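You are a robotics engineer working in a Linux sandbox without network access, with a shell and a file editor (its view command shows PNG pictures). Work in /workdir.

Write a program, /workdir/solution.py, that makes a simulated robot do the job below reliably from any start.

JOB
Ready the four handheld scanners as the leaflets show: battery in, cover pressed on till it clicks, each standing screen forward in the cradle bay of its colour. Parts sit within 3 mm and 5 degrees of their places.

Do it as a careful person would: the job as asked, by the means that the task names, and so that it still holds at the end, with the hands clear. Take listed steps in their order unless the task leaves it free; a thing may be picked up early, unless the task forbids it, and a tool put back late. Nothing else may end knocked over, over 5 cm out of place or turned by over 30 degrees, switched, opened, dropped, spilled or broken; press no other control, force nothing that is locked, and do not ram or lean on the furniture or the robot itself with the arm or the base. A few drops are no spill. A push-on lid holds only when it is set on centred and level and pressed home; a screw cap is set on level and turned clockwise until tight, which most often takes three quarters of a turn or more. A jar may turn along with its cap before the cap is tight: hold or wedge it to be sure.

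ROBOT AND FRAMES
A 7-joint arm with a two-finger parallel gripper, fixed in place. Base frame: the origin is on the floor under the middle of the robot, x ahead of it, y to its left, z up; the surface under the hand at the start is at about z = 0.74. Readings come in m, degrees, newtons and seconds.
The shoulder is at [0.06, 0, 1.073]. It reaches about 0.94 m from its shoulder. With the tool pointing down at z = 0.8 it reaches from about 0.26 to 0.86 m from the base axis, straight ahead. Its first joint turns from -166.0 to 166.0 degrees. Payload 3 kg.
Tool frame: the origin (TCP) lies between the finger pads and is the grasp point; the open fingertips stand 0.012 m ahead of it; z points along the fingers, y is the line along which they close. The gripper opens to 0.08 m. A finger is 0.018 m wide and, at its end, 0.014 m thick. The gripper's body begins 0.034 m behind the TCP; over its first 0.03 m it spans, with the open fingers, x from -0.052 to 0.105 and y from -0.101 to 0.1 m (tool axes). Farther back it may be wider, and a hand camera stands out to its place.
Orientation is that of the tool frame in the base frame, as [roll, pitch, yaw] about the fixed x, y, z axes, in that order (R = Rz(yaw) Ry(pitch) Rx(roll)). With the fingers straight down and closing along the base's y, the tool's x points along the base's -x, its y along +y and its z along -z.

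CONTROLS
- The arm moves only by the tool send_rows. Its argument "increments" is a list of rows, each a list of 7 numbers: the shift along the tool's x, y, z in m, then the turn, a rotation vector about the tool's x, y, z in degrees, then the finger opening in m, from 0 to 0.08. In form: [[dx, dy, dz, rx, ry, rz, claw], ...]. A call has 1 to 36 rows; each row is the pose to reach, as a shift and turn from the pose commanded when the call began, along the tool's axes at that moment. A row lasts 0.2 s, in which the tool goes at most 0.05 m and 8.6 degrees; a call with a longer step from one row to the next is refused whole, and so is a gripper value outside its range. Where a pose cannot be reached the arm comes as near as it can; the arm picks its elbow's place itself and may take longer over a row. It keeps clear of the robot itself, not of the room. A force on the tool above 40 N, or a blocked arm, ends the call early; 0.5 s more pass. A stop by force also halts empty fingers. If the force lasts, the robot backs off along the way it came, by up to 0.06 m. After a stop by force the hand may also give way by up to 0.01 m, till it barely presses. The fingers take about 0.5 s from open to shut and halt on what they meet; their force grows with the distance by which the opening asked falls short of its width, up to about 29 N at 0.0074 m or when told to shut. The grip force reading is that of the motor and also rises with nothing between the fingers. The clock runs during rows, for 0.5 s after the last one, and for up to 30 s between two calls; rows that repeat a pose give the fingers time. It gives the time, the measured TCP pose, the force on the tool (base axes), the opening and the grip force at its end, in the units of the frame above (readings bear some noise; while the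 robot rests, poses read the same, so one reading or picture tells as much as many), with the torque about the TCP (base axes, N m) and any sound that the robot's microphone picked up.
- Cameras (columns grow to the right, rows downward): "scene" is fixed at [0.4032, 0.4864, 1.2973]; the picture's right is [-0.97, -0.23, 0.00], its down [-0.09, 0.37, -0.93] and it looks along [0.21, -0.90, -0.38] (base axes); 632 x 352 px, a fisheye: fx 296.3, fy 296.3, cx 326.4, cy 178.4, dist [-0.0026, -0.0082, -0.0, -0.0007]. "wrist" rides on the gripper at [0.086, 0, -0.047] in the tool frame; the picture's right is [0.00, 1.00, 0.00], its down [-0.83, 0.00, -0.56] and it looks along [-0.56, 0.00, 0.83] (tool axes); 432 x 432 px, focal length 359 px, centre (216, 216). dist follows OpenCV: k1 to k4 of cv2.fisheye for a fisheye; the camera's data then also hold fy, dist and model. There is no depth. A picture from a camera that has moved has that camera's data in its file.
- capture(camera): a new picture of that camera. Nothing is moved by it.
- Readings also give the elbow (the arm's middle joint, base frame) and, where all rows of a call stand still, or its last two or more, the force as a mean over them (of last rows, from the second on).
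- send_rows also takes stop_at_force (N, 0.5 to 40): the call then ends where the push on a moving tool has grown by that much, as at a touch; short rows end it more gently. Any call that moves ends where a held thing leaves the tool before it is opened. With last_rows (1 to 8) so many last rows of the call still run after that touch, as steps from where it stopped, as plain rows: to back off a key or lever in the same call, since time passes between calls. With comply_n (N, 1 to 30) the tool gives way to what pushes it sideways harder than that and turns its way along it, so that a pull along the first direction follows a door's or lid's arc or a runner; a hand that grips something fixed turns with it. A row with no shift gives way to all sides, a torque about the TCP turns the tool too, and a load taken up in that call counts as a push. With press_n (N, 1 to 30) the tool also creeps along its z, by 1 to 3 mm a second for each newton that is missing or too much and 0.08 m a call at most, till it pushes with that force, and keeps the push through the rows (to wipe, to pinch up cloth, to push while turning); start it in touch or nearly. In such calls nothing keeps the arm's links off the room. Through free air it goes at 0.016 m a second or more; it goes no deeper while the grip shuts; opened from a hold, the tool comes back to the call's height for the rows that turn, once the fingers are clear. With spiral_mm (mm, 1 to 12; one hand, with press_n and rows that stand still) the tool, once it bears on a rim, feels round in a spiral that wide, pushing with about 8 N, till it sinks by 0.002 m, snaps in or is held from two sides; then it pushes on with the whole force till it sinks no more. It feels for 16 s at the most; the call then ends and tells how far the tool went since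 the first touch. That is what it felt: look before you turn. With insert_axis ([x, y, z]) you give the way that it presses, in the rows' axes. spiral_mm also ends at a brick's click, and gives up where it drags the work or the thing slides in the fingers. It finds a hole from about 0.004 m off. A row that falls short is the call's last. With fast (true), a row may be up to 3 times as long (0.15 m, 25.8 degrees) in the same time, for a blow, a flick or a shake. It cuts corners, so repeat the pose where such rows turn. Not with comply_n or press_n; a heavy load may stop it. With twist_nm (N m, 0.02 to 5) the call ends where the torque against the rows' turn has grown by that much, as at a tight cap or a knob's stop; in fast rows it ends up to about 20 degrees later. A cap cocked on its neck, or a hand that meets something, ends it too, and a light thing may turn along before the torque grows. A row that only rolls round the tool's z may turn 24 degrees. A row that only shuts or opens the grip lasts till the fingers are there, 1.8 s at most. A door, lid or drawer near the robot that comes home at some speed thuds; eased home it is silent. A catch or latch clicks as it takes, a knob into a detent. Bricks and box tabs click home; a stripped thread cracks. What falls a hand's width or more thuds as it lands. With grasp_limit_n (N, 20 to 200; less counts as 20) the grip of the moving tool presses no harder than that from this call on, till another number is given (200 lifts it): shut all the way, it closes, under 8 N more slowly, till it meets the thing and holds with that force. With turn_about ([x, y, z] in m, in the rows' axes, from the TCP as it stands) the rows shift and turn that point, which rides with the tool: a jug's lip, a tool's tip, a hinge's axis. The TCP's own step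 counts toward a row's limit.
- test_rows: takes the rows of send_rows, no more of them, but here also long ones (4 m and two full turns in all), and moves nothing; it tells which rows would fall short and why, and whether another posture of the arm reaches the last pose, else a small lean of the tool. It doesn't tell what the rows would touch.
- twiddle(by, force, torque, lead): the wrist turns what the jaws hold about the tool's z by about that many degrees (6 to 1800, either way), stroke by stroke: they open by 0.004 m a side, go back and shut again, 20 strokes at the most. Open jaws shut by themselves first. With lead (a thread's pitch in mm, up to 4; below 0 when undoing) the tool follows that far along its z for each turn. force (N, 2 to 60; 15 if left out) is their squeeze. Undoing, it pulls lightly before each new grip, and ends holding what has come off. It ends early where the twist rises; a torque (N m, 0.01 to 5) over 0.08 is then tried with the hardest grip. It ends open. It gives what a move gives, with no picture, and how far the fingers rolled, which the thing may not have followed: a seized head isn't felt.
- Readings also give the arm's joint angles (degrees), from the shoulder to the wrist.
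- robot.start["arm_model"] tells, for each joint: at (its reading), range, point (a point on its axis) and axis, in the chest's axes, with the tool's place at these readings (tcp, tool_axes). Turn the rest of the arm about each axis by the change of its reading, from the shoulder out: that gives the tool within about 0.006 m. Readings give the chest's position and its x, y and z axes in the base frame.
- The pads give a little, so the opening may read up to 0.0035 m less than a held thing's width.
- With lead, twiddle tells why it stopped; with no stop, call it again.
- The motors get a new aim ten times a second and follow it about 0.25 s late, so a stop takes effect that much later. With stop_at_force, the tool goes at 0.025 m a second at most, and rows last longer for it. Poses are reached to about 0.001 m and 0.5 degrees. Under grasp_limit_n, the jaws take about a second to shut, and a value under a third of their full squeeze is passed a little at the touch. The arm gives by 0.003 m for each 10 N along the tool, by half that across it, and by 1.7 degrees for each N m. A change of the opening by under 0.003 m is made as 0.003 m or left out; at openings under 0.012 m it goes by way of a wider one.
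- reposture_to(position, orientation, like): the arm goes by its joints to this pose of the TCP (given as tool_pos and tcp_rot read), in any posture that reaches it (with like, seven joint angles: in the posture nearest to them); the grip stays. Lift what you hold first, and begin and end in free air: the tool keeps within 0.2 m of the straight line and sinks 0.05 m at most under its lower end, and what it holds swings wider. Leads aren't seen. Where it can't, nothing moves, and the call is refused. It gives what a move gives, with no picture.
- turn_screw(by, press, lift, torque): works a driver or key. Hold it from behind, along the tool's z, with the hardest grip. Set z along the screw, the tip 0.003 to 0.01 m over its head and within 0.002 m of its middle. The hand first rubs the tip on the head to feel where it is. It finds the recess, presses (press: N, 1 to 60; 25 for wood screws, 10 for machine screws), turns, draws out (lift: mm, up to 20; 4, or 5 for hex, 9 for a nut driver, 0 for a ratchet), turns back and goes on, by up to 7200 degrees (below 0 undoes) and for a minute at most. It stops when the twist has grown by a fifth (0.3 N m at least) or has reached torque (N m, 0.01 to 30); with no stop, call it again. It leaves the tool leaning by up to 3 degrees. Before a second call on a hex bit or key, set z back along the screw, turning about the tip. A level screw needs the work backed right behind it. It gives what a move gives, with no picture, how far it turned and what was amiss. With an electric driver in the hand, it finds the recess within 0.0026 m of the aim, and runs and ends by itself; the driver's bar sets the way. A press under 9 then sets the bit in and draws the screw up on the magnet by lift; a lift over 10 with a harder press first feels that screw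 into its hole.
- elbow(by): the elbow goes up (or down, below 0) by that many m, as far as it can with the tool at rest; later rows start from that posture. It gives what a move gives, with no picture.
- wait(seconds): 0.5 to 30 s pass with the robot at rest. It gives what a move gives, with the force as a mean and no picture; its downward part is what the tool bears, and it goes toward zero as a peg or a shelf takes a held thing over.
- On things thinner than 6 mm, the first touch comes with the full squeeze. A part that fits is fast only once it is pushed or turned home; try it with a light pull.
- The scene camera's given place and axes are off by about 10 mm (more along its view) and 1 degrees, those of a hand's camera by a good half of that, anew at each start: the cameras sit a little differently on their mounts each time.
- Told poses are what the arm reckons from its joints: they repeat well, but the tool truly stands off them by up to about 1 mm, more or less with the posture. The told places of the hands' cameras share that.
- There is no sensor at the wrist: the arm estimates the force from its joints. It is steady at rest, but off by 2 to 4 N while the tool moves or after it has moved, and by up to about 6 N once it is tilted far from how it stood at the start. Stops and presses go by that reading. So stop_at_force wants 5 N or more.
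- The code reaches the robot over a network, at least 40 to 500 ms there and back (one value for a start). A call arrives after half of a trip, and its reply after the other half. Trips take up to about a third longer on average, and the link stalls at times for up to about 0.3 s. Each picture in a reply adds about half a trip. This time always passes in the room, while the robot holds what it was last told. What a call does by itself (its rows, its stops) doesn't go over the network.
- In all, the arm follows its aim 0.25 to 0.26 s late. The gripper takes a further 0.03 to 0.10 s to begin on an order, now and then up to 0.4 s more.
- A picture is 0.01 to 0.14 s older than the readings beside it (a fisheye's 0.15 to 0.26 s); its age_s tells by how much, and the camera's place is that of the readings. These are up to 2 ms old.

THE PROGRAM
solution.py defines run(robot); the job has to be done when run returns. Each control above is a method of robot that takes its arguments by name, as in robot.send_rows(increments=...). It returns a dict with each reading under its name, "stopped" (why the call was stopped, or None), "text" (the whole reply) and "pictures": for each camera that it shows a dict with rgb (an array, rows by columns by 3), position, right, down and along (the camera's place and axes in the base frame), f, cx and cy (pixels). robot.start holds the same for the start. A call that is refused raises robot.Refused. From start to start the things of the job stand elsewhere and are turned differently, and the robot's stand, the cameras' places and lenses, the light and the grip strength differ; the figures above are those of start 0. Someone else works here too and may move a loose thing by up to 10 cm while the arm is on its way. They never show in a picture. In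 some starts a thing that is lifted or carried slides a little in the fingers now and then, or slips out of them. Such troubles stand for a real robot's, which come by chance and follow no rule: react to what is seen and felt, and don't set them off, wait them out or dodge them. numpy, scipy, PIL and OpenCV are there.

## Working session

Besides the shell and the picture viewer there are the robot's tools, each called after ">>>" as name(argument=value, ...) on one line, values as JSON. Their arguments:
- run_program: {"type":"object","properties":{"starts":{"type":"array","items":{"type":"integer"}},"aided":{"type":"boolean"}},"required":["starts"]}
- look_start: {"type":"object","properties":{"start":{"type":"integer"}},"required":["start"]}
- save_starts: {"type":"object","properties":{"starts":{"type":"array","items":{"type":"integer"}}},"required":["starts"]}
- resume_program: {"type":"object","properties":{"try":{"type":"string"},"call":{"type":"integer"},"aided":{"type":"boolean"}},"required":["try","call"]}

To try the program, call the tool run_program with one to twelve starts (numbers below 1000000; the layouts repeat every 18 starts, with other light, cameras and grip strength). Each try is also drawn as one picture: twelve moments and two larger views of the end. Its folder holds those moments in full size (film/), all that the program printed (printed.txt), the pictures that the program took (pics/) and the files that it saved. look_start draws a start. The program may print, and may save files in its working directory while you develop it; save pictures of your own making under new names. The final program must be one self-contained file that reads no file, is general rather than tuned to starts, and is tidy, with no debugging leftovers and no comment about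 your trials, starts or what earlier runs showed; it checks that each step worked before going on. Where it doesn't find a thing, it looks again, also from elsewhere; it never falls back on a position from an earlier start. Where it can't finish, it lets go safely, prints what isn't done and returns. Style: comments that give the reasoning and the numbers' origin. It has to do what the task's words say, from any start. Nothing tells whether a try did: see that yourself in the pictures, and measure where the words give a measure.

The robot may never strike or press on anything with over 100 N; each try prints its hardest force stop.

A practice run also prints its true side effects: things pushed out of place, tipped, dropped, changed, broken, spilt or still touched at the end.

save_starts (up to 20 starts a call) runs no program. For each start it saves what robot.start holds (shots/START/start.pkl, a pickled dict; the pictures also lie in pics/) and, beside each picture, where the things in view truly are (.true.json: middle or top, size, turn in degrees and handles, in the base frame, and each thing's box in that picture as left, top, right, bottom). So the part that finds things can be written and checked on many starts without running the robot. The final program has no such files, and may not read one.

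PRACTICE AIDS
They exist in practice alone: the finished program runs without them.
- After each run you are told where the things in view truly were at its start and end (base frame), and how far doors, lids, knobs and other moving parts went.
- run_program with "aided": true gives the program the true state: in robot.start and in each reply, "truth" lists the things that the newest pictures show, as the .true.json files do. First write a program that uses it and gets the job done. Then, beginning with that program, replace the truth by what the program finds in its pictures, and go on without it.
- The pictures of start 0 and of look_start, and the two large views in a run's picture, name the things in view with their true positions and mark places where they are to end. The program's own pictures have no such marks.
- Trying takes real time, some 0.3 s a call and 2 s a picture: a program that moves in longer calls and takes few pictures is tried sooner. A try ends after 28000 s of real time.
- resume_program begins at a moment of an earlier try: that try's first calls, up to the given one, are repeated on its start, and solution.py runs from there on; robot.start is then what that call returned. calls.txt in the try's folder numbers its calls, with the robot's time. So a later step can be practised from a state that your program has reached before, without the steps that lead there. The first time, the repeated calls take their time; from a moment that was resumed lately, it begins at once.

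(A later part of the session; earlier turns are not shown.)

```bash
cd /workdir; ls; wc -l src/*.py; cat mk.sh; cat src/p1_head.py src/p2_things.py
```

```text
__pycache__
core.py
dev.py
e1.py
e2.py
e3.py
e4.py
e5.py
e6.py
e7.py
e8.py
ed.py
g1.py
g2.py
g3.py
g4.py
geo.py
hang.py
held.py
lib0.py
mk.sh
off.py
pics
plot.py
runs
seg.py
sheet.py
shots
solution.py
src
st1.py
start0
t1.py
t2.py
t3.py
t4.py
t5.py
t6.py
t7.py
t8.py
t9.py
tmp
view.py
why.py
x1.py
   92 src/p1_head.py
  127 src/p2_things.py
  263 src/p3_see.py
  124 src/p4_find.py
  180 src/p5_arm.py
  192 src/p6_bench.py
  198 src/p7_plan.py
  556 src/p8_job.py
 1732 total
cd /workdir; cat src/p[0-9]*.py > core.py
if [ "$1" = final ]; then cp core.py solution.py; else cat core.py dev.py $1 > solution.py; fi
python3 -m py_compile solution.py; wc -l solution.py
"""Ready four handheld scanners: battery in, cover clicked on, upright in the bay of their colour.

All seeing is done with the wrist camera. Things are found by their colour and then measured by
fitting their known outlines to the picture's edges. Lengths are in m, angles in degrees.
"""
from collections import namedtuple
from contextlib import suppress
from functools import cached_property
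from itertools import product

import cv2
import numpy as np
from scipy.ndimage import gaussian_filter1d, minimum_filter1d
from scipy.optimize import linear_sum_assignment
from scipy.spatial.transform import Rotation

# ------------------------------------------------------------------------------------ geometry

X, Y, Z = np.eye(3)


def frame(place=(0, 0, 0), turn=(0, 0, 0)):
    """The 4 x 4 pose with this origin and this rotation vector."""
    pose = np.eye(4)
    pose[:3, :3] = cv2.Rodrigues(np.radians(np.array(turn, float)))[0]
    pose[:3, 3] = place
    return pose


def twist_of(pose):
    return np.r_[pose[:3, 3], Rotation.from_matrix(pose[:3, :3]).as_rotvec(degrees=True)]


def inv(pose):
    return np.linalg.inv(pose)


def carry(pose, points):
    return points @ pose[:3, :3].T + pose[:3, 3]


def bearing(vector):
    return np.degrees(np.arctan2(vector[1], vector[0]))


def angle(u, v):
    return np.degrees(np.arccos(np.clip(u @ v, -1, 1)))


def wrap(degrees, low=-180):
    return (degrees - low) % 360 + low


def gap(a, b):
    """How far apart the origins of two poses are."""
    return np.linalg.norm(a[:3, 3] - b[:3, 3])


def ramp(value, zero, one):
    return np.clip((value - zero) / (one - zero), 0, 1)


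def grid(*axes):
    return np.array(list(product(*axes)), float)


def nudge(pose, twist, axes):
    """The pose shifted along and turned about the given axes, round its own origin."""
    moved = frame(turn=axes @ twist[3:]) @ pose
    moved[:3, 3] = pose[:3, 3] + axes @ twist[:3]
    return moved


def box_distance(points, box):
    """Distance of each point from a box (pose, half sizes); below zero inside it."""
    beyond = np.abs(carry(inv(box[0]), points)) - box[1]
    return np.linalg.norm(np.maximum(beyond, 0), axis=1) + np.minimum(beyond.max(1), 0)


def hidden(eye, points, boxes):
    """Which points are behind or in one of the boxes, seen from the eye."""
    behind = np.zeros(len(points), bool)
    for pose, half in boxes:
        back = inv(pose)
        start = carry(back, eye)
        way = carry(back, points) - start + 1e-12
        low, high = (-half - start) / way, (half - start) / way
        enter, leave = np.minimum(low, high).max(1), np.maximum(low, high).min(1)
        behind |= (enter < leave) & (enter < 1) & (leave > 0)
    return behind


# -------------------------------------------------------------------------------------- things
# The sizes were measured on the things themselves, by fitting these outlines to close pictures
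# from several sides. A thing's origin is its middle. A scanner's x points to its black head and
# its z out of its back, where the battery goes.

COLOURS = ("yellow", "red", "green", "white")
PAINT_OF = {"battery": "blue", "cover": "black", "cradle": "light"}
HALF = {"scanner": np.array([0.0748, 0.0277, 0.012]),
        "battery": np.array([0.029, 0.019, 0.0085]),
        "cover": np.array([0.033, 0.023, 0.0065])}
ROUNDING = {"scanner": 0.0038, "battery": 0.002, "cover": 0.0024}
HEAD_X = 0.062                                   # where the black head begins
WELL_X, WELL_HALF = 0.0037, (0.02975, 0.01975)   # the battery well: 0.75 mm of play a side
GLASS_X, GLASS_HALF = -0.007, (0.0635, 0.0235)   # screen and keys, on the front
# The battery stands 9 mm proud of its 8 mm deep well; the cover sits over it on the back.
SEAT = {"battery": frame((WELL_X, 0, 0.0125)), "cover": frame((WELL_X, 0, 0.0185))}
# The cradle's origin is on the table under the middle of its row of bays; x points to its rear.
BAYS_Y = (0.132, 0.044, -0.044, -0.132)
BAY_FLOOR, BAY_MOUTH = 0.016, 0.046
CRADLE_BOXES = [(frame((0, 0, 0.023)), np.array([0.030, 0.176, 0.023])),
                (frame((-0.0085, 0, 0.008)), np.array([0.041, 0.182, 0.008])),
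                (frame((0, 0, 0.004)), np.array([0.014, 0.205, 0.004]))]   # the bolted tabs
FLAT_LABEL, UPRIGHT_LABEL = (-0.0393, 0, 0.0161), (-0.0302, 0, 0.0313)

# An outline is an array of edge points. An edge between two faces (normals a and b) counts only
# where it is a silhouette. A painted edge lies on face a, and b leads out of the colour.
EDGE = np.dtype([("at", float, 3), ("along", float, 3), ("a", float, 3), ("b", float, 3),
                 ("radius", float), ("painted", bool), ("colour", "U6")])


def edge(middle, half_way, a, b, colour, radius=0.0, painted=False):
    """Points about 4 mm apart on the edge that runs half_way to either side of the middle."""
    length = np.linalg.norm(half_way)
    count = max(3, round(length / 0.002))
    return np.array([(middle + step * half_way, half_way / length, a, b, radius, painted, colour)
                     for step in np.linspace(-1, 1, count + 2)[1:-1]], EDGE)


def box_outline(half, radius, colour, middle=(0, 0, 0)):
    core = np.diag(half - radius)
    return np.concatenate([
        edge(middle + s * core[i] + t * core[j], core[3 - i - j],
             s * np.eye(3)[i], t * np.eye(3)[j], colour, radius)
        for (i, j), s, t in product(((0, 1), (0, 2), (1, 2)), (-1, 1), (-1, 1))])


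def rim(middle, u, v, face, colour, outward, painted=True):
    """A rectangle (half sides u, v) on a face: a patch of the colour, or an opening in it."""
    return np.concatenate([
        edge(middle + s * across, 0.92 * along, face,
             outward * s * across / np.linalg.norm(across), colour, painted=painted)
        for (across, along), s in product(((u, v), (v, u)), (-1, 1))])


def scanner_outline(colour, fitted):
    half, radius = HALF["scanner"], ROUNDING["scanner"]
    body = box_outline(half, radius, colour)
    body["colour"][body["at"][:, 0] > HEAD_X] = "black"
    glass = rim(GLASS_X * X - half[2] * Z, GLASS_HALF[0] * X, GLASS_HALF[1] * Y, -Z, colour, -1)
    pieces = [body, glass[glass["b"][:, 0] < 0.5]]     # its frame is too thin to see at the tail
    for (face, along), side in product(((Z, Y), (Y, Z)), (-1, 1)):
        pieces.append(edge(HEAD_X * X + side * half * face, (half - radius) * along, side * face,
                           X, colour, painted=True))
    if fitted:
        top = fitted[-1]
        pieces.append(box_outline(HALF[top], ROUNDING[top], PAINT_OF[top], SEAT[top][:3, 3]))
    if "cover" not in fitted:
        pieces.append(rim(WELL_X * X + half[2] * Z, WELL_HALF[0] * X, WELL_HALF[1] * Y, Z,
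                          colour, -1, painted=False))
    return np.concatenate(pieces)


def cradle_outline():
    """The two colour labels in front of each bay, all brighter than the black cradle."""
    return np.concatenate([
        rim(y * Y + middle, height, 0.0261 * Y, face, "light", 1) for y in BAYS_Y
        for middle, height, face in ((FLAT_LABEL, 0.0066 * X, Z), (UPRIGHT_LABEL, 0.0116 * Z, -X))])


class Thing:
    """A scanner, a battery, a cover or the cradle, and what is known of it."""

    def __init__(self, kind, colour=None, pose=None):
        self.kind, self.pose = kind, pose
        self.colour = colour or PAINT_OF[kind]
        self.half = HALF.get(kind)
        self.name = f"{colour} {kind}" if colour else kind
        self.fitted = []        # what a scanner has been given so far
        self.docked = self.held = self.handled = False
        self.lost = pose is None   # not, or no longer, where its pose says
        self.redraw()

    def redraw(self):
        if self.kind == "scanner":
            self.outline = scanner_outline(self.colour, self.fitted)
        elif self.kind == "cradle":
            self.outline = cradle_outline()
        else:
            self.outline = box_outline(self.half, ROUNDING[self.kind], self.colour)

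    def boxes(self, pose=None, grow=0.0):
        pose = self.pose if pose is None else pose
        own = CRADLE_BOXES if self.kind == "cradle" else [(np.eye(4), self.half)]
        own = own + [(SEAT[part], HALF[part]) for part in self.fitted]
        return [(pose @ place, half + grow) for place, half in own]

    def silhouette(self, pose, eye):
        """The outline's points that show from the eye; b becomes the way out of the colour."""
        points = self.outline.copy()
        eye = carry(inv(pose), eye)
        sight = eye - points["at"]
        a, b, painted = points["a"], points["b"], points["painted"]
        # A rounded edge shows where its surface normal is square to the line of sight.
        normal = np.cross(points["along"], sight)
        normal /= np.linalg.norm(normal, axis=1, keepdims=True)
        normal *= np.sign((normal * (a + b)).sum(1, keepdims=True))
        shows = np.where(painted, (a * sight).sum(1) > 0.2 * np.linalg.norm(sight, axis=1),
                         ((normal * a).sum(1) > 0) & ((normal * b).sum(1) > 0))
        points["at"] += points["radius"][:, None] * normal
        points["b"][~painted] = normal[~painted]
        points = points[shows]
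        if self.fitted:
            # The boxes are shrunk so that their square corners do not hide the rounded edges.
            points = points[~hidden(eye, points["at"], self.boxes(np.eye(4), -0.0014))]
        return points
```

```bash
cd /workdir; cat src/p3_see.py src/p4_find.py
```

```text
# -------------------------------------------------------------------------------------- seeing

# Hue and saturation of each paint in the plane of log(red / green) and log(blue / green), with
# the table's colour as the white balance. Shadows leave these ratios alone.
PAINTS = {"red": (-10, 1.2), "yellow": (-75, 1.4), "green": (-133, 0.8), "blue": (143, 0.7)}
CELL = 0.004                      # of the top-down maps, which span 1.1 m round the base
PLAN_AXIS = np.arange(-1.1, 1.1, CELL)
# How far a fit may be expected to move a thing: shifts, then turns. Zero holds it.
SWUNG = (0.005, 0.001, 0.003, 1, 3, 1)       # tool axes: the pads fix y, and turns about x and z
SLID = (0.005, 0.001, 0.002, 0, 0, 0)
ANYHOW = (0.01, 0.01, 0.01, 10, 10, 10)
GOOD = 0.7                        # the least quality of a fit that is believed
FAIR = 0.5                        # the same, for a fit that only bears out what was expected


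def table_colour(pictures):
    """The table's colour in this light: it is the commonest of the bluish greys."""
    pixels = np.concatenate([cv2.GaussianBlur(np.float32(rgb), (0, 0), 1.5)[::8, ::8].reshape(-1, 3)
                             for rgb in pictures])
    tint = np.log((pixels[:, ::2] + 2) / (pixels[:, 1:2] + 2))
    # In neutral light its tint is (-0.17, 0.06); a camera's cast shifts that by up to 0.2.
    near = (np.hypot(*(tint - mode).T) < 0.05
            for mode in grid(np.arange(-0.41, 0.04, 0.02), np.arange(-0.12, 0.27, 0.02)))
    return np.median(pixels[max(near, key=np.sum)], axis=0)


class Camera:
    """What all pictures share: the mount's error and the table's colour and height."""

    def __init__(self):
        self.error = np.eye(4)
        self.doubt = 0.007        # of the camera's place, till it is calibrated
        self.white = None
        self.table = 0.74

    @property
    def lying(self):
        """The leeway of a thing on the table; its height is as doubtful as the camera's."""
        return 0.02, 0.02, self.doubt, 0, 0, 20


class View:
    """One wrist picture, with the hand's state at that moment."""

    def __init__(self, picture, tool, opening, camera, held=()):
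        self.rgb = picture["rgb"].astype(np.float32)
        self.told = frame(picture["position"])
        axes = np.transpose([picture[name] for name in ("right", "down", "along")])
        self.told[:3, :3] = Rotation.from_matrix(axes).as_matrix()
        self.focal = picture["f"]
        self.centre = np.array([picture["cx"], picture["cy"]]) - 0.5   # pixel middles are whole
        self.tool, self.opening, self.camera = tool, opening, camera
        self.held = held          # boxes of what is in the hand
        self.maps = None

    @property
    def eye(self):
        return (self.told @ self.camera.error)[:3, 3]

    def project(self, points, error=None):
        local = carry(inv(self.told @ (self.camera.error if error is None else error)), points)
        return self.centre + self.focal * local[..., :2] / np.maximum(local[..., 2:], 1e-3)

    def shows(self, points, boxes=()):
        """Which points are in the picture, clear of the fingers and not behind the boxes."""
        pixels = self.project(points)
        inside = ((pixels > 3) & (pixels < np.array(self.rgb.shape[1::-1]) - 4)).all(1)
        half = np.array([0.011, 0.015, 0.027]) + self.camera.doubt
        fingers = [(self.tool @ frame((0, side * (self.opening / 2 + 0.016), -0.015)), half)
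                   for side in (-1, 1)]
        # An edge in front of the black pads shows no better than one behind them.
        beyond = points + 2 * (points - self.eye)
        return inside & ~hidden(self.eye, beyond, fingers) & ~hidden(self.eye, points, boxes)

    def layer(self, name):
        """A map that is about 1 higher on the named colour than on the table."""
        if self.maps is None:
            level = np.log((cv2.GaussianBlur(self.rgb, (0, 0), 1) + 2) / (self.camera.white + 2))
            level = level.astype(np.float32)
            a, b, light = level[..., 0] - level[..., 1], level[..., 2] - level[..., 1], level.max(2)
            saturation, hue = np.hypot(a, b), bearing((a, b))
            self.maps = {paint: ramp(saturation, 0.3 * full, 0.7 * full)
                         * ramp(np.abs(wrap(hue - own)), 35, 18)
                         for paint, (own, full) in PAINTS.items()}
            # Black and white are both 0.2 warmer than the table; their brightness tells which.
            grey = ramp(a - b, 0.04, 0.17) * ramp(saturation, 0.5, 0.3)
            black = 0.6 * (grey - light - ramp(saturation, 0.3, 0.7))
            self.maps.update(white=0.7 * grey + 0.4 * light, black=black,
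                             light=light, table=ramp(saturation, 0.13, 0.07), rgb=self.rgb)
        return self.maps[name]

    def read(self, name, pixels):
        """A map's values at these pixels."""
        count = pixels.size // 2
        rows = np.resize(pixels.astype(np.float32), (count // 256 + 1, 256, 2))   # remap wants 2-D
        values = cv2.remap(self.layer(name), rows, None, cv2.INTER_LINEAR,
                           borderMode=cv2.BORDER_REPLICATE)
        depth = values.shape[2:]
        return values.reshape(-1, *depth)[:count].reshape(pixels.shape[:-1] + depth)

    def read_own(self, colours, pixels):
        """For each point (first axis), the map of that point's own colour."""
        values = np.zeros(pixels.shape[:-1], np.float32)
        for colour in set(colours):
            values[colours == colour] = self.read(colour, pixels[colours == colour])
        return values

    @cached_property
    def from_above(self):
        """The map cells that show, 10 mm up at the things' mid height: indices, and pixels."""
        cells = np.stack(np.meshgrid(PLAN_AXIS, PLAN_AXIS, indexing="ij"), -1)
        near = np.linalg.norm(cells - self.eye[:2], axis=2) < 0.7
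        points = np.c_[cells[near], np.full(near.sum(), self.camera.table + 0.01)]
        good = self.shows(points, self.held)
        return np.argwhere(near)[good], self.project(points[good])


def image_normals(view, pose, points):
    """Where outline points lie in the picture, and the unit normals out of their colour."""
    pixels, along, out = (view.project(carry(pose, points["at"] + 1e-4 * step))
                          for step in (0, points["along"], points["b"]))
    normal = (along - pixels)[:, ::-1] * [1, -1]
    normal *= np.sign((normal * (out - pixels)).sum(1, keepdims=True))
    return pixels, normal / (np.linalg.norm(normal, axis=1, keepdims=True) + 1e-12)


class Match:
    """The picture's edges that lie within reach (pixels) of a thing's outline at a pose."""

    def __init__(self, view, thing, pose, reach, boxes=()):
        points = thing.silhouette(pose, view.eye)
        shows = view.shows(carry(pose, points["at"]), boxes)
        self.view, self.seen = view, shows.mean()
        # The outlines are true to 0.5 mm, which from close by is more than a pixel.
        self.slack = np.clip(0.0005 * view.focal / np.linalg.norm(pose[:3, 3] - view.eye), 1, 2)
        self.reach = reach = round(2 * reach * self.slack) / 2
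        self.points = points = points[shows]
        self.pixels, self.normal = image_normals(view, pose, points)
        self.offset = self.weight = np.zeros(len(points))
        self.found = self.pixels
        if not len(points):
            return
        steps = np.arange(-reach - 3, reach + 3.1, 0.5)
        across = self.pixels[:, None] + steps[:, None] * self.normal[:, None]
        sideways = self.normal[:, None, ::-1] * [1, -1]
        lines = [across + shift * sideways for shift in (-1.5, 0, 1.5)]
        rgb = np.mean([view.read("rgb", line) for line in lines], 0)
        colour = np.mean([view.read_own(points["colour"], line) for line in lines], 0)
        # The colour's fall from 2.5 px inside to 2.5 px outside says which edge is the thing's
        # own and not a shadow's; the steepest change of the picture says where exactly it is.
        slope = np.linalg.norm(gaussian_filter1d(rgb, 1.3, axis=1, order=1), axis=2)[:, 5:-5]
        fall = np.clip(colour[:, :-10] - colour[:, 10:], 0, 0.7)
        steps, mid = steps[6:-6], slope[:, 1:-1]
        peak = (mid >= slope[:, :-2]) & (mid >= slope[:, 2:])
        merit = peak * np.sqrt(mid) * fall[:, 1:-1] ** 2 * np.exp(-0.5 * (steps / reach) ** 2)
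        row, best = np.arange(len(points)), merit.argmax(1)
        before, top, after = (slope[row, best + k] for k in range(3))
        self.offset = steps[best] + 0.25 * (after - before) / (2 * top - before - after + 1e-6)
        self.weight = (merit[row, best] > 0) * ramp(fall[row, best + 1], 0.1, 0.3)
        self.offset = np.where(self.weight > 0, self.offset, 0)
        self.found = self.pixels + self.offset[:, None] * self.normal

    @property
    def agrees(self):
        """For each point, from 0 to 1, whether the picture has its edge where it should be."""
        return self.weight * ramp(np.abs(self.offset) / self.slack, 2, 1)

    @property
    def share(self):
        return self.agrees.sum() / max(len(self.points), 5)

    @property
    def quality(self):
        """The share of agreeing points, the worse of lengthwise and crosswise edges counting double.

        Or else a scanner that is shifted along itself, or taken end for end, would seem to fit.
        """
        lengthwise = np.abs(self.points["along"][:, 0]) > 0.5
        shares = [self.agrees[group].sum() / max(group.sum(), 5)
                  for group in (lengthwise, ~lengthwise)]
        return (sum(shares) + min(shares)) / 3

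    def misfit(self, pose, error=None):
        pixels = self.view.project(carry(pose, self.points["at"]), error)
        return ((pixels - self.found) * self.normal).sum(1)


def least_misfit(misfit, weight, leeway, start, scale):
    """Robust Gauss-Newton steps; leeway is each value's expected distance from zero."""
    leeway, values = np.array(leeway, float), start.copy()
    units = np.diag(leeway)[leeway > 0]
    for _ in range(4):
        now = misfit(values)
        slopes = np.transpose([(misfit(values + 1e-3 * unit) - now) / 1e-3 for unit in units])
        trust = weight / (1 + (now / scale) ** 2)
        pull = slopes.T @ (trust * now) + values[leeway > 0] / leeway[leeway > 0]
        values -= np.linalg.solve((slopes.T * trust) @ slopes + np.eye(len(units)), pull) @ units
    return values


def refine(view, thing, start, leeway, boxes=(), axes=np.eye(3), reaches=(7, 4, 2.5, 2.5)):
    """Pull the outline onto the picture's edges. Gives the pose and its last match."""
    twist = np.zeros(6)
    for reach in reaches:
        match = Match(view, thing, nudge(start, twist, axes), reach, boxes)
        twist = least_misfit(lambda t: match.misfit(nudge(start, t, axes)), match.weight,
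                             leeway, twist, match.reach / 4)
    pose = nudge(start, twist, axes)
    return pose, Match(view, thing, pose, 2.5, boxes)


def search(view, thing, guesses, shifts, leeway, boxes=(), axes=np.eye(3), keep=3):
    """Try every guess at every shift for colour contrast along the outline; refine the best."""
    ranked = []
    for guess in guesses:
        points = thing.silhouette(guess, view.eye)
        at = carry(guess, points["at"])
        shows = view.shows(at, boxes)
        if shows.sum() < 12:
            continue
        normal = image_normals(view, guess, points[shows])[1][:, None]
        pixels = view.project(at[shows, None] + shifts)
        # 2.5 mm to either side of the edge spans the steps between the shifts.
        band = normal * max(2.5, 0.0025 * view.focal / np.linalg.norm(guess[:3, 3] - view.eye))
        inner, outer = (view.read_own(points["colour"][shows], pixels + s * band) for s in (-1, 1))
        score = np.clip(inner - outer, -0.2, 0.7).sum(0) / np.sqrt(shows.sum() * len(shows))
        ranked.append((score.max(), frame(shifts[score.argmax()]) @ guess))
    ranked.sort(key=lambda entry: -entry[0])
    fits = [refine(view, thing, pose, leeway, boxes, axes) for _, pose in ranked[:keep]]
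    return max(fits, key=lambda fit: fit[1].quality * fit[1].seen ** 0.3, default=(None, None))


def blobs(view, colour):
    """Middles (x, y) of the patches of a colour that have table round them, the widest first."""
    cells, pixels = view.from_above
    if not len(cells):
        return []
    corner = cells.min(0)
    cells = tuple((cells - corner).T)

    def mean(values, radius):
        sheet = np.zeros(np.max(cells, axis=1) + 1, np.float32)
        sheet[cells] = values
        disc = cv2.getStructuringElement(cv2.MORPH_ELLIPSE, (2 * round(radius / CELL) + 1,) * 2)
        return cv2.filter2D(sheet, -1, disc / disc.sum(), borderType=cv2.BORDER_CONSTANT)

    own, table = view.read(colour, pixels), view.read("table", pixels)
    # 16 mm fits within the narrowest patch, a battery; 60 mm reaches past any thing's side.
    around = mean(table, 0.06)
    contrast = mean(own, 0.016) - mean(own * table, 0.06) / (around + 1e-3) * mean(1, 0.016)
    height = cv2.GaussianBlur(np.clip(contrast, 0, 0.9), (0, 0), 0.008 / CELL)
    peaks = (height == cv2.dilate(height, np.ones((7, 7)))) & (contrast > 0.45) & (around > 0.12)
    return PLAN_AXIS[np.argwhere(peaks)[np.argsort(-height[peaks])] + corner]


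def table_round(match):
    """The share of a matched outline that has bare table just outside it."""
    outer = ~match.points["painted"] & (match.points["radius"] > 0)
    if not outer.any():
        return 0.0
    return match.view.read("table", (match.pixels + 5 * match.normal)[outer]).mean()


def table_shifts(count):
    return grid(*[np.arange(-count, count + 1) * 0.004] * 2, [0])


def resting(thing, pose, table):
    """The pose, raised or lowered so that the thing rests on the table."""
    lowest = min(carry(place, grid(*zip(-half, half)))[:, 2].min()
                 for place, half in thing.boxes(pose))
    return frame((table - lowest) * Z) @ pose


def tilt(pose):
    """How far the most nearly upright axis is from upright."""
    return np.degrees(np.arccos(min(np.abs(pose[2, :3]).max(), 1)))


def level(pose):
    """The pose with its most nearly upright axis set quite upright."""
    axis = np.abs(pose[2, :3]).argmax()
    pivot = np.cross(pose[:3, axis] * np.sign(pose[2, axis]), Z)
    turn = pivot / (np.linalg.norm(pivot) + 1e-12) * tilt(pose)
    return nudge(pose, np.r_[0, 0, 0, turn], np.eye(3))


def settled(thing, pose, table):
    """The pose set flat on the table if it is nearly so. If not, the thing rests on something."""
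    flat = resting(thing, level(pose), table)
    return flat if tilt(pose) < 4 and gap(flat, pose) < 0.006 else pose


def spot(view, model, boxes):
    """Things like the model that lie on the table, as (merit, pose).

    Nothing is sought behind the boxes, which are those of things already accounted for.
    """
    camera = view.camera
    # A scanner's widest patch of colour is its tail; the small parts look alike end for end.
    scanner = model.kind == "scanner"
    flat = resting(model, frame(0.05 * X * scanner), camera.table)
    found, taken = [], list(boxes)
    for x, y in blobs(view, model.colour):
        if hidden(view.eye, np.array([[x, y, camera.table + 0.01]]), taken)[0]:
            continue
        guesses = [frame((x, y, 0), yaw * Z) @ flat
                   for yaw in (range(0, 360, 8) if scanner else range(0, 180, 12))]
        pose, match = search(view, model, guesses, table_shifts(3), camera.lying, taken)
        if match and match.quality > GOOD and match.seen > 0.65 and table_round(match) > 0.3:
            found.append((match.quality * match.seen, resting(model, pose, camera.table)))
            taken += model.boxes(pose)
    return found


def spot_fallen(view, model, point, boxes):
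    """The best fit, on the line of sight to the point, of a thing that may have landed anyhow."""
    table, scanner = view.camera.table, model.kind == "scanner"
    if scanner:       # either face up, propped up or on its tail
        turns = grid((0, 180), range(-90, 46, 15), range(0, 360, 10))
    else:             # on a scanner, or half on it
        turns = grid((-25, 0, 25), (-25, 0, 25), range(0, 180, 12))
    guesses = []
    for turn, rise in product(turns, (0,) if scanner else (0, 0.018)):
        pose = frame(turn=Rotation.from_euler("xyz", turn, degrees=True).as_rotvec(degrees=True))
        height = resting(model, pose, table + rise)[2, 3]
        pose[:3, 3] = point + (view.eye - point) * (height - point[2]) / (view.eye[2] - point[2])
        guesses.append(pose)
    pose, match = search(view, model, guesses, table_shifts(5), ANYHOW, boxes, keep=12)
    if match is None or match.quality < GOOD or match.seen < 0.5:
        return []
    # It must rest on something: a fit that floats is that of a larger thing farther off.
    points = carry(pose, model.outline["at"])
    if min([points[:, 2].min() - table] + [box_distance(points, box).min() for box in boxes]) > 0.008:
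        return []
    return [(match.quality * match.seen, settled(model, pose, table))]


def spot_cradle(view, cradle, boxes):
    """The best fit of the row of labels, taking each patch of paint for each of the bays."""
    table = view.camera.table
    patches = [(x, y, table) for colour in COLOURS[:3] for x, y in blobs(view, colour)
               if not hidden(view.eye, np.array([[x, y, table + 0.01]]), boxes)[0]]
    # The cradle faces the robot, give or take 40 degrees. Seen aslant, a bay's two labels make
    # one patch 28 mm in front of it.
    guesses = [frame(patch, (bearing(patch) + turn) * Z) @ frame((0.028, -y, 0))
               for patch, y, turn in product(patches[:4], BAYS_Y, range(-40, 41, 2))]
    return search(view, cradle, guesses, table_shifts(3), view.camera.lying, boxes, keep=5)


def bay_colours(view, cradle):
    """For each colour, the y of the bay whose labels have it."""
    labels = grid([0], BAYS_Y, [0])[:, None] + np.concatenate(
        [label + grid([0], np.linspace(-0.018, 0.018, 5), [0])
         for label in (FLAT_LABEL, UPRIGHT_LABEL)])
    pixels = view.project(carry(cradle.pose, labels))
    shares = np.array([view.read(colour, pixels).mean(1) for colour in COLOURS])
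    return {COLOURS[row]: BAYS_Y[column]
            for row, column in zip(*linear_sum_assignment(shares, maximize=True))}


def calibrate(camera, thing, matches, boxes):
    """Find the camera's error, and the table's height, from matches of one thing from all round.

    Only the right error makes all views agree on where the thing lies. Tells whether they do.
    """
    start, values = thing.pose, np.zeros(12)
    leeway = (0.02, 0.02, 0.002, 0, 0, 10) + (0.007,) * 3 + (0.7,) * 3

    def misfit(trial):
        pose, error = nudge(start, trial[:6], np.eye(3)), frame(trial[6:9], trial[9:])
        return np.concatenate([match.misfit(pose, error) for match in matches])

    for scale in (10, 3, 1, 0.6, 0.5):
        weight = np.concatenate([match.weight for match in matches])
        values = least_misfit(misfit, weight, leeway, values, scale)
        pose, camera.error = nudge(start, values[:6], np.eye(3)), frame(values[6:9], values[9:])
        if scale <= 1:
            matches = [Match(match.view, thing, pose, 3, boxes) for match in matches]
    if min(match.quality for match in matches) < GOOD:
        camera.error = np.eye(4)
        return False
    camera.table += values[2]
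    camera.doubt = 0.001
    return True
```

```bash
cd /workdir; cat src/p5_arm.py src/p6_bench.py
```

```text
# ------------------------------------------------------------------------------------- the arm
# An aim is (x, y, z, yaw, pitch). The fingers always close along a level line. Yaw is the hand's
# heading, with the camera at its rear; a pitch above zero swings the fingertips forward.

SHOULDER = np.array([0.06, 0, 1.073])
SWING = 102           # to either side; farther round, the arm would meet the robot's own body
WIDE = 0.08
FINGERTIP = 0.012
GIVE = 0.00047        # m for each N pressed, as measured by how far the hand sinks on opening


class Setback(Exception):
    """A step did not work out; the job recovers and tries again."""


def tool_pose(aim):
    return frame(aim[:3], aim[3] * Z) @ frame(turn=(180 - aim[4]) * Y)


def aim_of(tool):
    yaw = bearing(tool[:3, 1]) - 90
    forward, _, up = frame(turn=-yaw * Z)[:3, :3] @ tool[:3, 2]
    return np.array([*tool[:3, 3], yaw, bearing((-up, forward))])


def aim_for(pose, in_hand):
    """The aim that brings a thing, held like this, to this pose."""
    aim = aim_of(pose @ inv(in_hand))
    aim[:3] = pose[:3, 3] - tool_pose(aim)[:3, :3] @ in_hand[:3, 3]
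    return aim


def raised(aim, height):
    return aim + [0, 0, height, 0, 0]


def backed(aim, distance):
    return aim - [*(distance * tool_pose(aim)[:3, 2]), 0, 0]


def viewpoint(point, yaw, pitch, distance):
    """The aim that has the point in the middle of the picture at this distance."""
    focus = np.array([0.086, 0, -0.047]) + distance * np.array([-0.563, 0, 0.826])
    return np.array([*(point - tool_pose([0, 0, 0, yaw, pitch])[:3, :3] @ focus), yaw, pitch])


def polar(aim):
    """(radius, azimuth, z, wrist turn, pitch) about the first joint.

    The last joint allows wrist turns from -119 to 209, so they are counted round their middle.
    """
    out = aim[:2] - SHOULDER[:2]
    return np.array([np.hypot(*out), bearing(out), aim[2], wrap(aim[3] - bearing(out), -135),
                     aim[4]])


def from_polar(radius, azimuth, z, turn=0, pitch=0):
    x, y, _ = SHOULDER + frame(turn=azimuth * Z)[:3, 0] * radius
    return np.array([x, y, z, azimuth + turn, pitch])


def reachable(aim, spare=0.0):
    """Whether the arm gets there with its elbow up. The lengths are those of its arm model."""
    radius, azimuth, z, turn, pitch = polar(aim)
    fingers = tool_pose([0, 0, 0, turn, pitch])[:3, 2]
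    # The last joint lies 0.207 m behind the TCP and 0.088 m beside the wrist's middle, which
    # gets 0.719 m from the shoulder with the arm stretched; 0.712 keeps the elbow bent.
    joint = np.array([radius, 0, z - SHOULDER[2]]) - 0.207 * fingers
    beside = joint - (joint @ fingers) * fingers
    wrist = joint - 0.088 * beside / np.linalg.norm(beside)
    stretch = np.linalg.norm(wrist)
    if stretch > 0.712 - spare or radius < 0.24 or abs(azimuth) > SWING or not -107 < turn < 197:
        return False
    # The upper arm spans 0.327 m and the forearm 0.393 m, 12 degrees off its own axis. The wrist
    # bends upward by 32 degrees at the most.
    corner = np.arccos(min((stretch ** 2 + 0.393 ** 2 - 0.327 ** 2) / (2 * 0.393 * stretch), 1))
    forearm = bearing(wrist[::2]) - np.degrees(corner) - 12
    return bearing(fingers[::2]) - forearm < 28 or fingers[0] < 0


def between(start, end, step, turn):
    """Aims from start to end in steps, swinging round the base so as to keep clear of it."""
    a, b = polar(start), polar(end)
    radial, swing, rise, wrist, pitch = b - a
    shift = np.linalg.norm([radial, np.radians(swing) * max(a[0], b[0]), rise])
    count = int(max(shift / step, np.hypot(swing + wrist, pitch) / turn)) + 1
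    return [from_polar(*(a + (b - a) * k / count)) for k in range(1, count + 1)]


def shell(low, high, spacing):
    """Points on the faces of a box."""
    points = grid(*(np.linspace(a, b, int((b - a) / spacing) + 2) for a, b in zip(low, high)))
    return points[(np.isclose(points, low) | np.isclose(points, high)).any(1)]


# The gripper's body with the camera, as the data sheet spans it plus 3 mm, and the wrist behind.
BODY = np.concatenate([shell((-0.056, -0.104, -0.1), (0.108, 0.104, -0.031), 0.018),
                       shell((-0.06, -0.06, -0.3), (0.06, 0.06, -0.1), 0.05)])


def hand_points(opening):
    """Points all over the hand (tool axes). A finger thickens from 14 mm at its tip."""
    x, side, outer, z = grid((-0.009, 0, 0.009), (-1, 1), (0, 0.5, 1),
                             np.linspace(-0.034, FINGERTIP, 9)).T
    thickness = np.interp(z, (-0.034, -0.011, FINGERTIP), (0.027, 0.017, 0.014))
    return np.concatenate([BODY, np.c_[x, side * (opening / 2 + outer * thickness), z]])


class Arm:
    def __init__(self, robot):
        self.robot = robot
        self.claw = WIDE
        self.note(robot.start)
        self.commanded = self.tool        # rows count from here, and no reading tells it

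    def note(self, reply):
        self.reply = reply
        self.tool = frame(reply["tool_pos"])
        self.tool[:3, :3] = Rotation.from_euler("xyz", reply["tcp_rot"], degrees=True).as_matrix()
        self.aim = aim_of(self.tool)
        self.opening = reply["opening"]

    def send(self, aims, **how):
        """Run through the aims, a row each. Gives the reason if the arm was stopped."""
        # 24 rows of 7 degrees stay under half a turn, so their rotation vectors are unambiguous.
        for first in range(0, len(aims), 24):
            poses = [tool_pose(aim) for aim in aims[first:first + 24]]
            rows = [[*twist_of(inv(self.commanded) @ pose), self.claw] for pose in poses]
            self.note(self.robot.send_rows(increments=np.array(rows).tolist(), **how))
            error = twist_of(inv(poses[-1]) @ self.tool)
            if self.reply["stopped"] or "press_n" in how:
                error[2] += GIVE * how.get("press_n", 0)
            elif how:
                error *= 0        # a touch too light to stop the arm may hold it back
            elif np.abs(error / [0.001, 0.001, 0.001, 0.5, 0.5, 0.5]).max() < 1.5:
                error *= 0.3      # within the arm's own scatter: only a lasting error adds up
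            self.commanded = poses[-1] @ frame(error[:3], error[3:])
            if self.reply["stopped"]:
                return self.reply["stopped"]
        return None

    def follow(self, aims, step=0.035, turn=7, **how):
        """Go by way of these aims, pausing for a row at each so as not to cut the corner."""
        path = []
        for start, end in zip([self.aim, *aims], aims):
            path += between(start, end, step, turn) + [end]
        return self.send(path, **how)

    def miss(self, aim):
        """How far the hand is off the aim; a degree counts as 1 mm, its effect at 57 mm."""
        turn = np.hypot(wrap(aim[3] - self.aim[3]), aim[4] - self.aim[4])
        return max(np.linalg.norm(aim[:3] - self.aim[:3]), turn / 1000)

    def grip(self, claw):
        self.claw = float(np.clip(claw, 0, WIDE))
        self.send([self.aim] * 2)

    def lift_elbow(self):
        """The elbow drifts sideways over many moves, which uses up the last joint's range.

        With the hand leaning the wrist may be straight, and then this would wind it up instead.
        """
        if abs(self.reply["joint angles"][2]) > 20 and abs(self.aim[4]) < 10:
            with suppress(self.robot.Refused):
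                self.note(self.robot.elbow(by=0.3))

    def unwind(self, height):
        """Rise, draw in, and there take the plain elbow-up posture, whatever the joints were at."""
        _, azimuth, _, turn, pitch = polar(self.aim)
        azimuth, turn = np.clip(azimuth, -80, 80), np.clip(turn, -90, 180)
        home = from_polar(0.42, azimuth, height, turn)
        self.follow([raised(self.aim, 0.06), from_polar(0.42, azimuth, height, turn, pitch)])
        turned = Rotation.from_matrix(tool_pose(home)[:3, :3]).as_euler("xyz", degrees=True)
        with suppress(self.robot.Refused):
            self.note(self.robot.reposture_to(position=home[:3].tolist(),
                                              orientation=turned.tolist(),
                                              like=[azimuth, -19, 0, 146, 0, 53, -turn]))
            self.commanded = self.tool


# ----------------------------------------------------------------------------------- the bench

LEAFLET_LEAN = 0.5                # they lean back by 28 degrees: tan 28 = 0.53
ROW_Y = np.arange(-0.8, 0.8, 0.01)


class Bench:
    """What lies where, as far as the pictures have told."""

    def __init__(self):
        self.camera = Camera()
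        self.scanners = [Thing("scanner", colour) for colour in COLOURS]
        self.parts = []           # loose batteries and covers
        self.cradle = Thing("cradle")
        self.bays = {}
        self.feet = None          # for each of ROW_Y, the x at which leaflets or the edge begin
        self.inland = None        # top-down map of the distance from the table's edge

    def things(self, but=()):
        return [thing for thing in [self.cradle, *self.scanners, *self.parts]
                if not (thing.lost or thing.held or thing in but)]

    def boxes(self, but=(), grow=0.0):
        return [box for thing in self.things(but) for box in thing.boxes(grow=grow)]

    def loose(self, kind):
        return [part for part in self.things() if part.kind == kind]

    def missing(self):
        """The things that the job still needs and whose places are not known."""
        names = [thing.name for thing in [self.cradle, *self.scanners] if thing.lost]
        for kind in SEAT:
            needed = sum(kind not in scanner.fitted for scanner in self.scanners)
            at_hand = sum(part.kind == kind and not part.lost for part in self.parts)
            names += [kind] * (needed - at_hand)
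        return names

    def berth(self, scanner):
        """Where a scanner is to stand: head up, its back to the cradle's rear."""
        pose = frame((0, self.bays[scanner.colour], BAY_FLOOR + scanner.half[0]))
        pose[:3, :3] = np.transpose([Z, -Y, X])
        return self.cradle.pose @ pose

    def forget(self, which=lambda thing: True):
        """Drop what is known of the loose things, or of some of them."""
        for thing in self.things([self.cradle]):
            if not thing.docked and which(thing):
                thing.lost = True
        self.parts = [part for part in self.parts if not part.lost]

    def contradicted(self, thing, views, least_seen):
        """Whether the thing should show in a view and does not. If it does, its pose is renewed."""
        doubted = False
        leeway = self.camera.lying if tilt(thing.pose) < 1 else ANYHOW
        for view in views:
            boxes = self.boxes([thing]) + list(view.held)
            points = carry(thing.pose, thing.silhouette(thing.pose, view.eye)["at"])
            if view.shows(points, boxes).mean() > least_seen:
                pose, match = refine(view, thing, thing.pose, leeway, boxes)
                if match.quality > (FAIR if gap(pose, thing.pose) < 0.003 else GOOD):
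                    thing.pose = settled(thing, pose, self.camera.table)
                    return False
                doubted = True
        return doubted

    def in_berth(self, scanner, view):
        """Whether the view shows the scanner in its bay, within the 3 mm and 5 degrees allowed."""
        berth = self.berth(scanner)
        pose, match = refine(view, scanner, berth, (0.003, 0.003, 0.003, 3, 3, 3),
                             self.boxes([scanner], -0.001) + list(view.held))
        scanner.docked = (match.quality > FAIR and gap(pose, berth) < 0.003
                          and angle(pose[:3, 0], Z) < 5)
        if scanner.docked:
            scanner.pose, scanner.lost = berth, False
        return scanner.docked

    def odd_patches(self, view, boxes):
        """Middles (x, y) of the patches on the table that nothing known accounts for."""
        cells, pixels = view.from_above
        points = np.c_[PLAN_AXIS[cells], np.full(len(cells), self.camera.table + 0.01)]
        odd = (view.read("table", pixels) < 0.3) & ~hidden(view.eye, points, boxes)
        sheet = np.zeros_like(self.inland, np.uint8)
        sheet[tuple(cells[odd & self.on_table(points)].T)] = 1
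        sheet = cv2.morphologyEx(sheet, cv2.MORPH_OPEN, np.ones((4, 4)))
        _, _, sizes, middles = cv2.connectedComponentsWithStats(sheet)
        # From a third of a battery up to three scanners.
        wanted = np.abs(sizes[:, cv2.CC_STAT_AREA] * CELL ** 2 - 0.013) < 0.0123
        return list(PLAN_AXIS[0] + CELL * middles[wanted, ::-1])

    def fallen(self, model, view):
        """Fits, as (merit, pose), of a thing that may have been dropped."""
        boxes = self.boxes(grow=0.002) + list(view.held)
        places = self.odd_patches(view, boxes)
        if model.kind != "scanner":       # on top of a scanner, only its colour gives it away
            places += [place for place in blobs(view, model.colour)
                       if any(np.hypot(*(place - scanner.pose[:2, 3])) < 0.09
                              for scanner in self.scanners if not scanner.lost)]
        return [find for place in places
                for find in spot_fallen(view, model, np.r_[place, self.camera.table + 0.01], boxes)]

    def find_scanners(self, views):
        for scanner in self.scanners:
            if not scanner.lost or scanner.handled and any(self.in_berth(scanner, v) for v in views):
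                continue
            found = [find for view in views
                     for find in spot(view, scanner, self.boxes() + list(view.held))]
            if scanner.handled:
                found += [find for view in views for find in self.fallen(scanner, view)]
            found = [find for find in found if self.on_table(find[1][:3, 3])]
            if found:
                scanner.pose, scanner.lost = max(found, key=lambda find: find[0])[1], False

    def find_cradle(self, views):
        boxes = self.boxes([self.cradle])
        fits = [spot_cradle(view, self.cradle, boxes) for view in views]
        fits = [(pose, match) for pose, match in fits if match and match.quality > 0.55]
        if fits:
            pose, match = max(fits, key=lambda fit: fit[1].quality * fit[1].seen)
            self.cradle.pose, self.cradle.lost = resting(self.cradle, pose, self.camera.table), False
            self.bays = bay_colours(match.view, self.cradle)

    def find_parts(self, views):
        for kind in SEAT:
            boxes = self.boxes(grow=self.camera.doubt)
            found = [find for view in views
                     for find in spot(view, Thing(kind), boxes + list(view.held))]
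            for _, pose in sorted(found, key=lambda find: -find[0]):
                middle = pose[None, :3, 3]
                if self.on_table(middle[0]) and all(box_distance(middle, box)[0] > 0.012
                                                    for box in self.boxes()):
                    self.parts.append(Thing(kind, pose=pose))

    def find_fallen_parts(self, views):
        for kind in SEAT.keys() & self.missing():
            found = [find for view in views for find in self.fallen(Thing(kind), view)]
            if found:
                self.parts.append(Thing(kind, pose=max(found, key=lambda find: find[0])[1]))

    def absorb(self, views, target=None):
        """Bring everything up to date with these views. A part of the target is enough to judge."""
        self.forget(lambda thing: self.contradicted(thing, views, 0.4 if thing is target else 0.75))
        self.find_scanners(views)
        self.find_parts(views)

    def chart(self, views):
        """Map the table's extent, and from it the foot of the leaflets behind the cradle."""
        free = np.zeros((len(PLAN_AXIS),) * 2, np.uint8)
        boxes = self.boxes(grow=0.008)
        for view in views:
            cells, _ = view.from_above
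            points = np.c_[PLAN_AXIS[cells], np.full(len(cells), self.camera.table)]
            # What the things hide counts as table, but no farther than 50 mm behind the bays.
            masked = hidden(view.eye, points, boxes)
            masked &= carry(inv(self.cradle.pose), points)[:, 0] < 0.05
            bare = view.read("table", view.project(points)) > 0.6
            free[tuple(cells[masked | bare].T)] = 1
        free = cv2.morphologyEx(free, cv2.MORPH_OPEN, np.ones((3, 3)))
        # Parts not yet found leave holes of up to 90 mm, which are no edges.
        free = cv2.morphologyEx(free, cv2.MORPH_CLOSE, cv2.getStructuringElement(
            cv2.MORPH_ELLIPSE, (round(0.09 / CELL) | 1,) * 2))
        free[[0, -1]] = free[:, [0, -1]] = 0
        self.inland = cv2.distanceTransform(free, cv2.DIST_L2, 3) * CELL
        depths = np.arange(-0.12, 0.2, CELL)
        rows = self.depth_inland(carry(self.cradle.pose, grid(depths, ROW_Y, [0])))
        blocked = rows.reshape(len(depths), -1) == 0
        blocked[-1] = True
        self.feet = minimum_filter1d(depths[blocked.argmax(0)], 7)

    def depth_inland(self, points):
        cells = np.round((points[..., :2] - PLAN_AXIS[0]) / CELL).astype(int)
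        return self.inland[tuple(np.clip(cells, 0, len(PLAN_AXIS) - 1).T)]

    def on_table(self, point):
        """Not past the edge or the leaflets' feet: those carry pictures of the things sought."""
        return self.inland is None or self.depth_inland(point) > 0.02

    def clearance(self, points, boxes):
        """The least distance of the points from the boxes and (less 8 mm) from the leaflets."""
        room = [0.05 if points[:, 2].min() > self.camera.table else -1]
        if self.feet is not None:
            x, y, z = carry(inv(self.cradle.pose), points).T
            near = np.abs(y) < 0.6          # farther out the map ends at the table's edge
            wall = np.interp(y, ROW_Y, self.feet) + LEAFLET_LEAN * z - x - 0.008
            room.append(wall[near].min(initial=1))
        low, high = points.min(0), points.max(0)
        for box in boxes:
            middle = box[0][:3, 3]
            if np.linalg.norm(middle - np.clip(middle, low, high)) < np.linalg.norm(box[1]) + 0.05:
                room.append(box_distance(points, box).min())
        return min(room)
```

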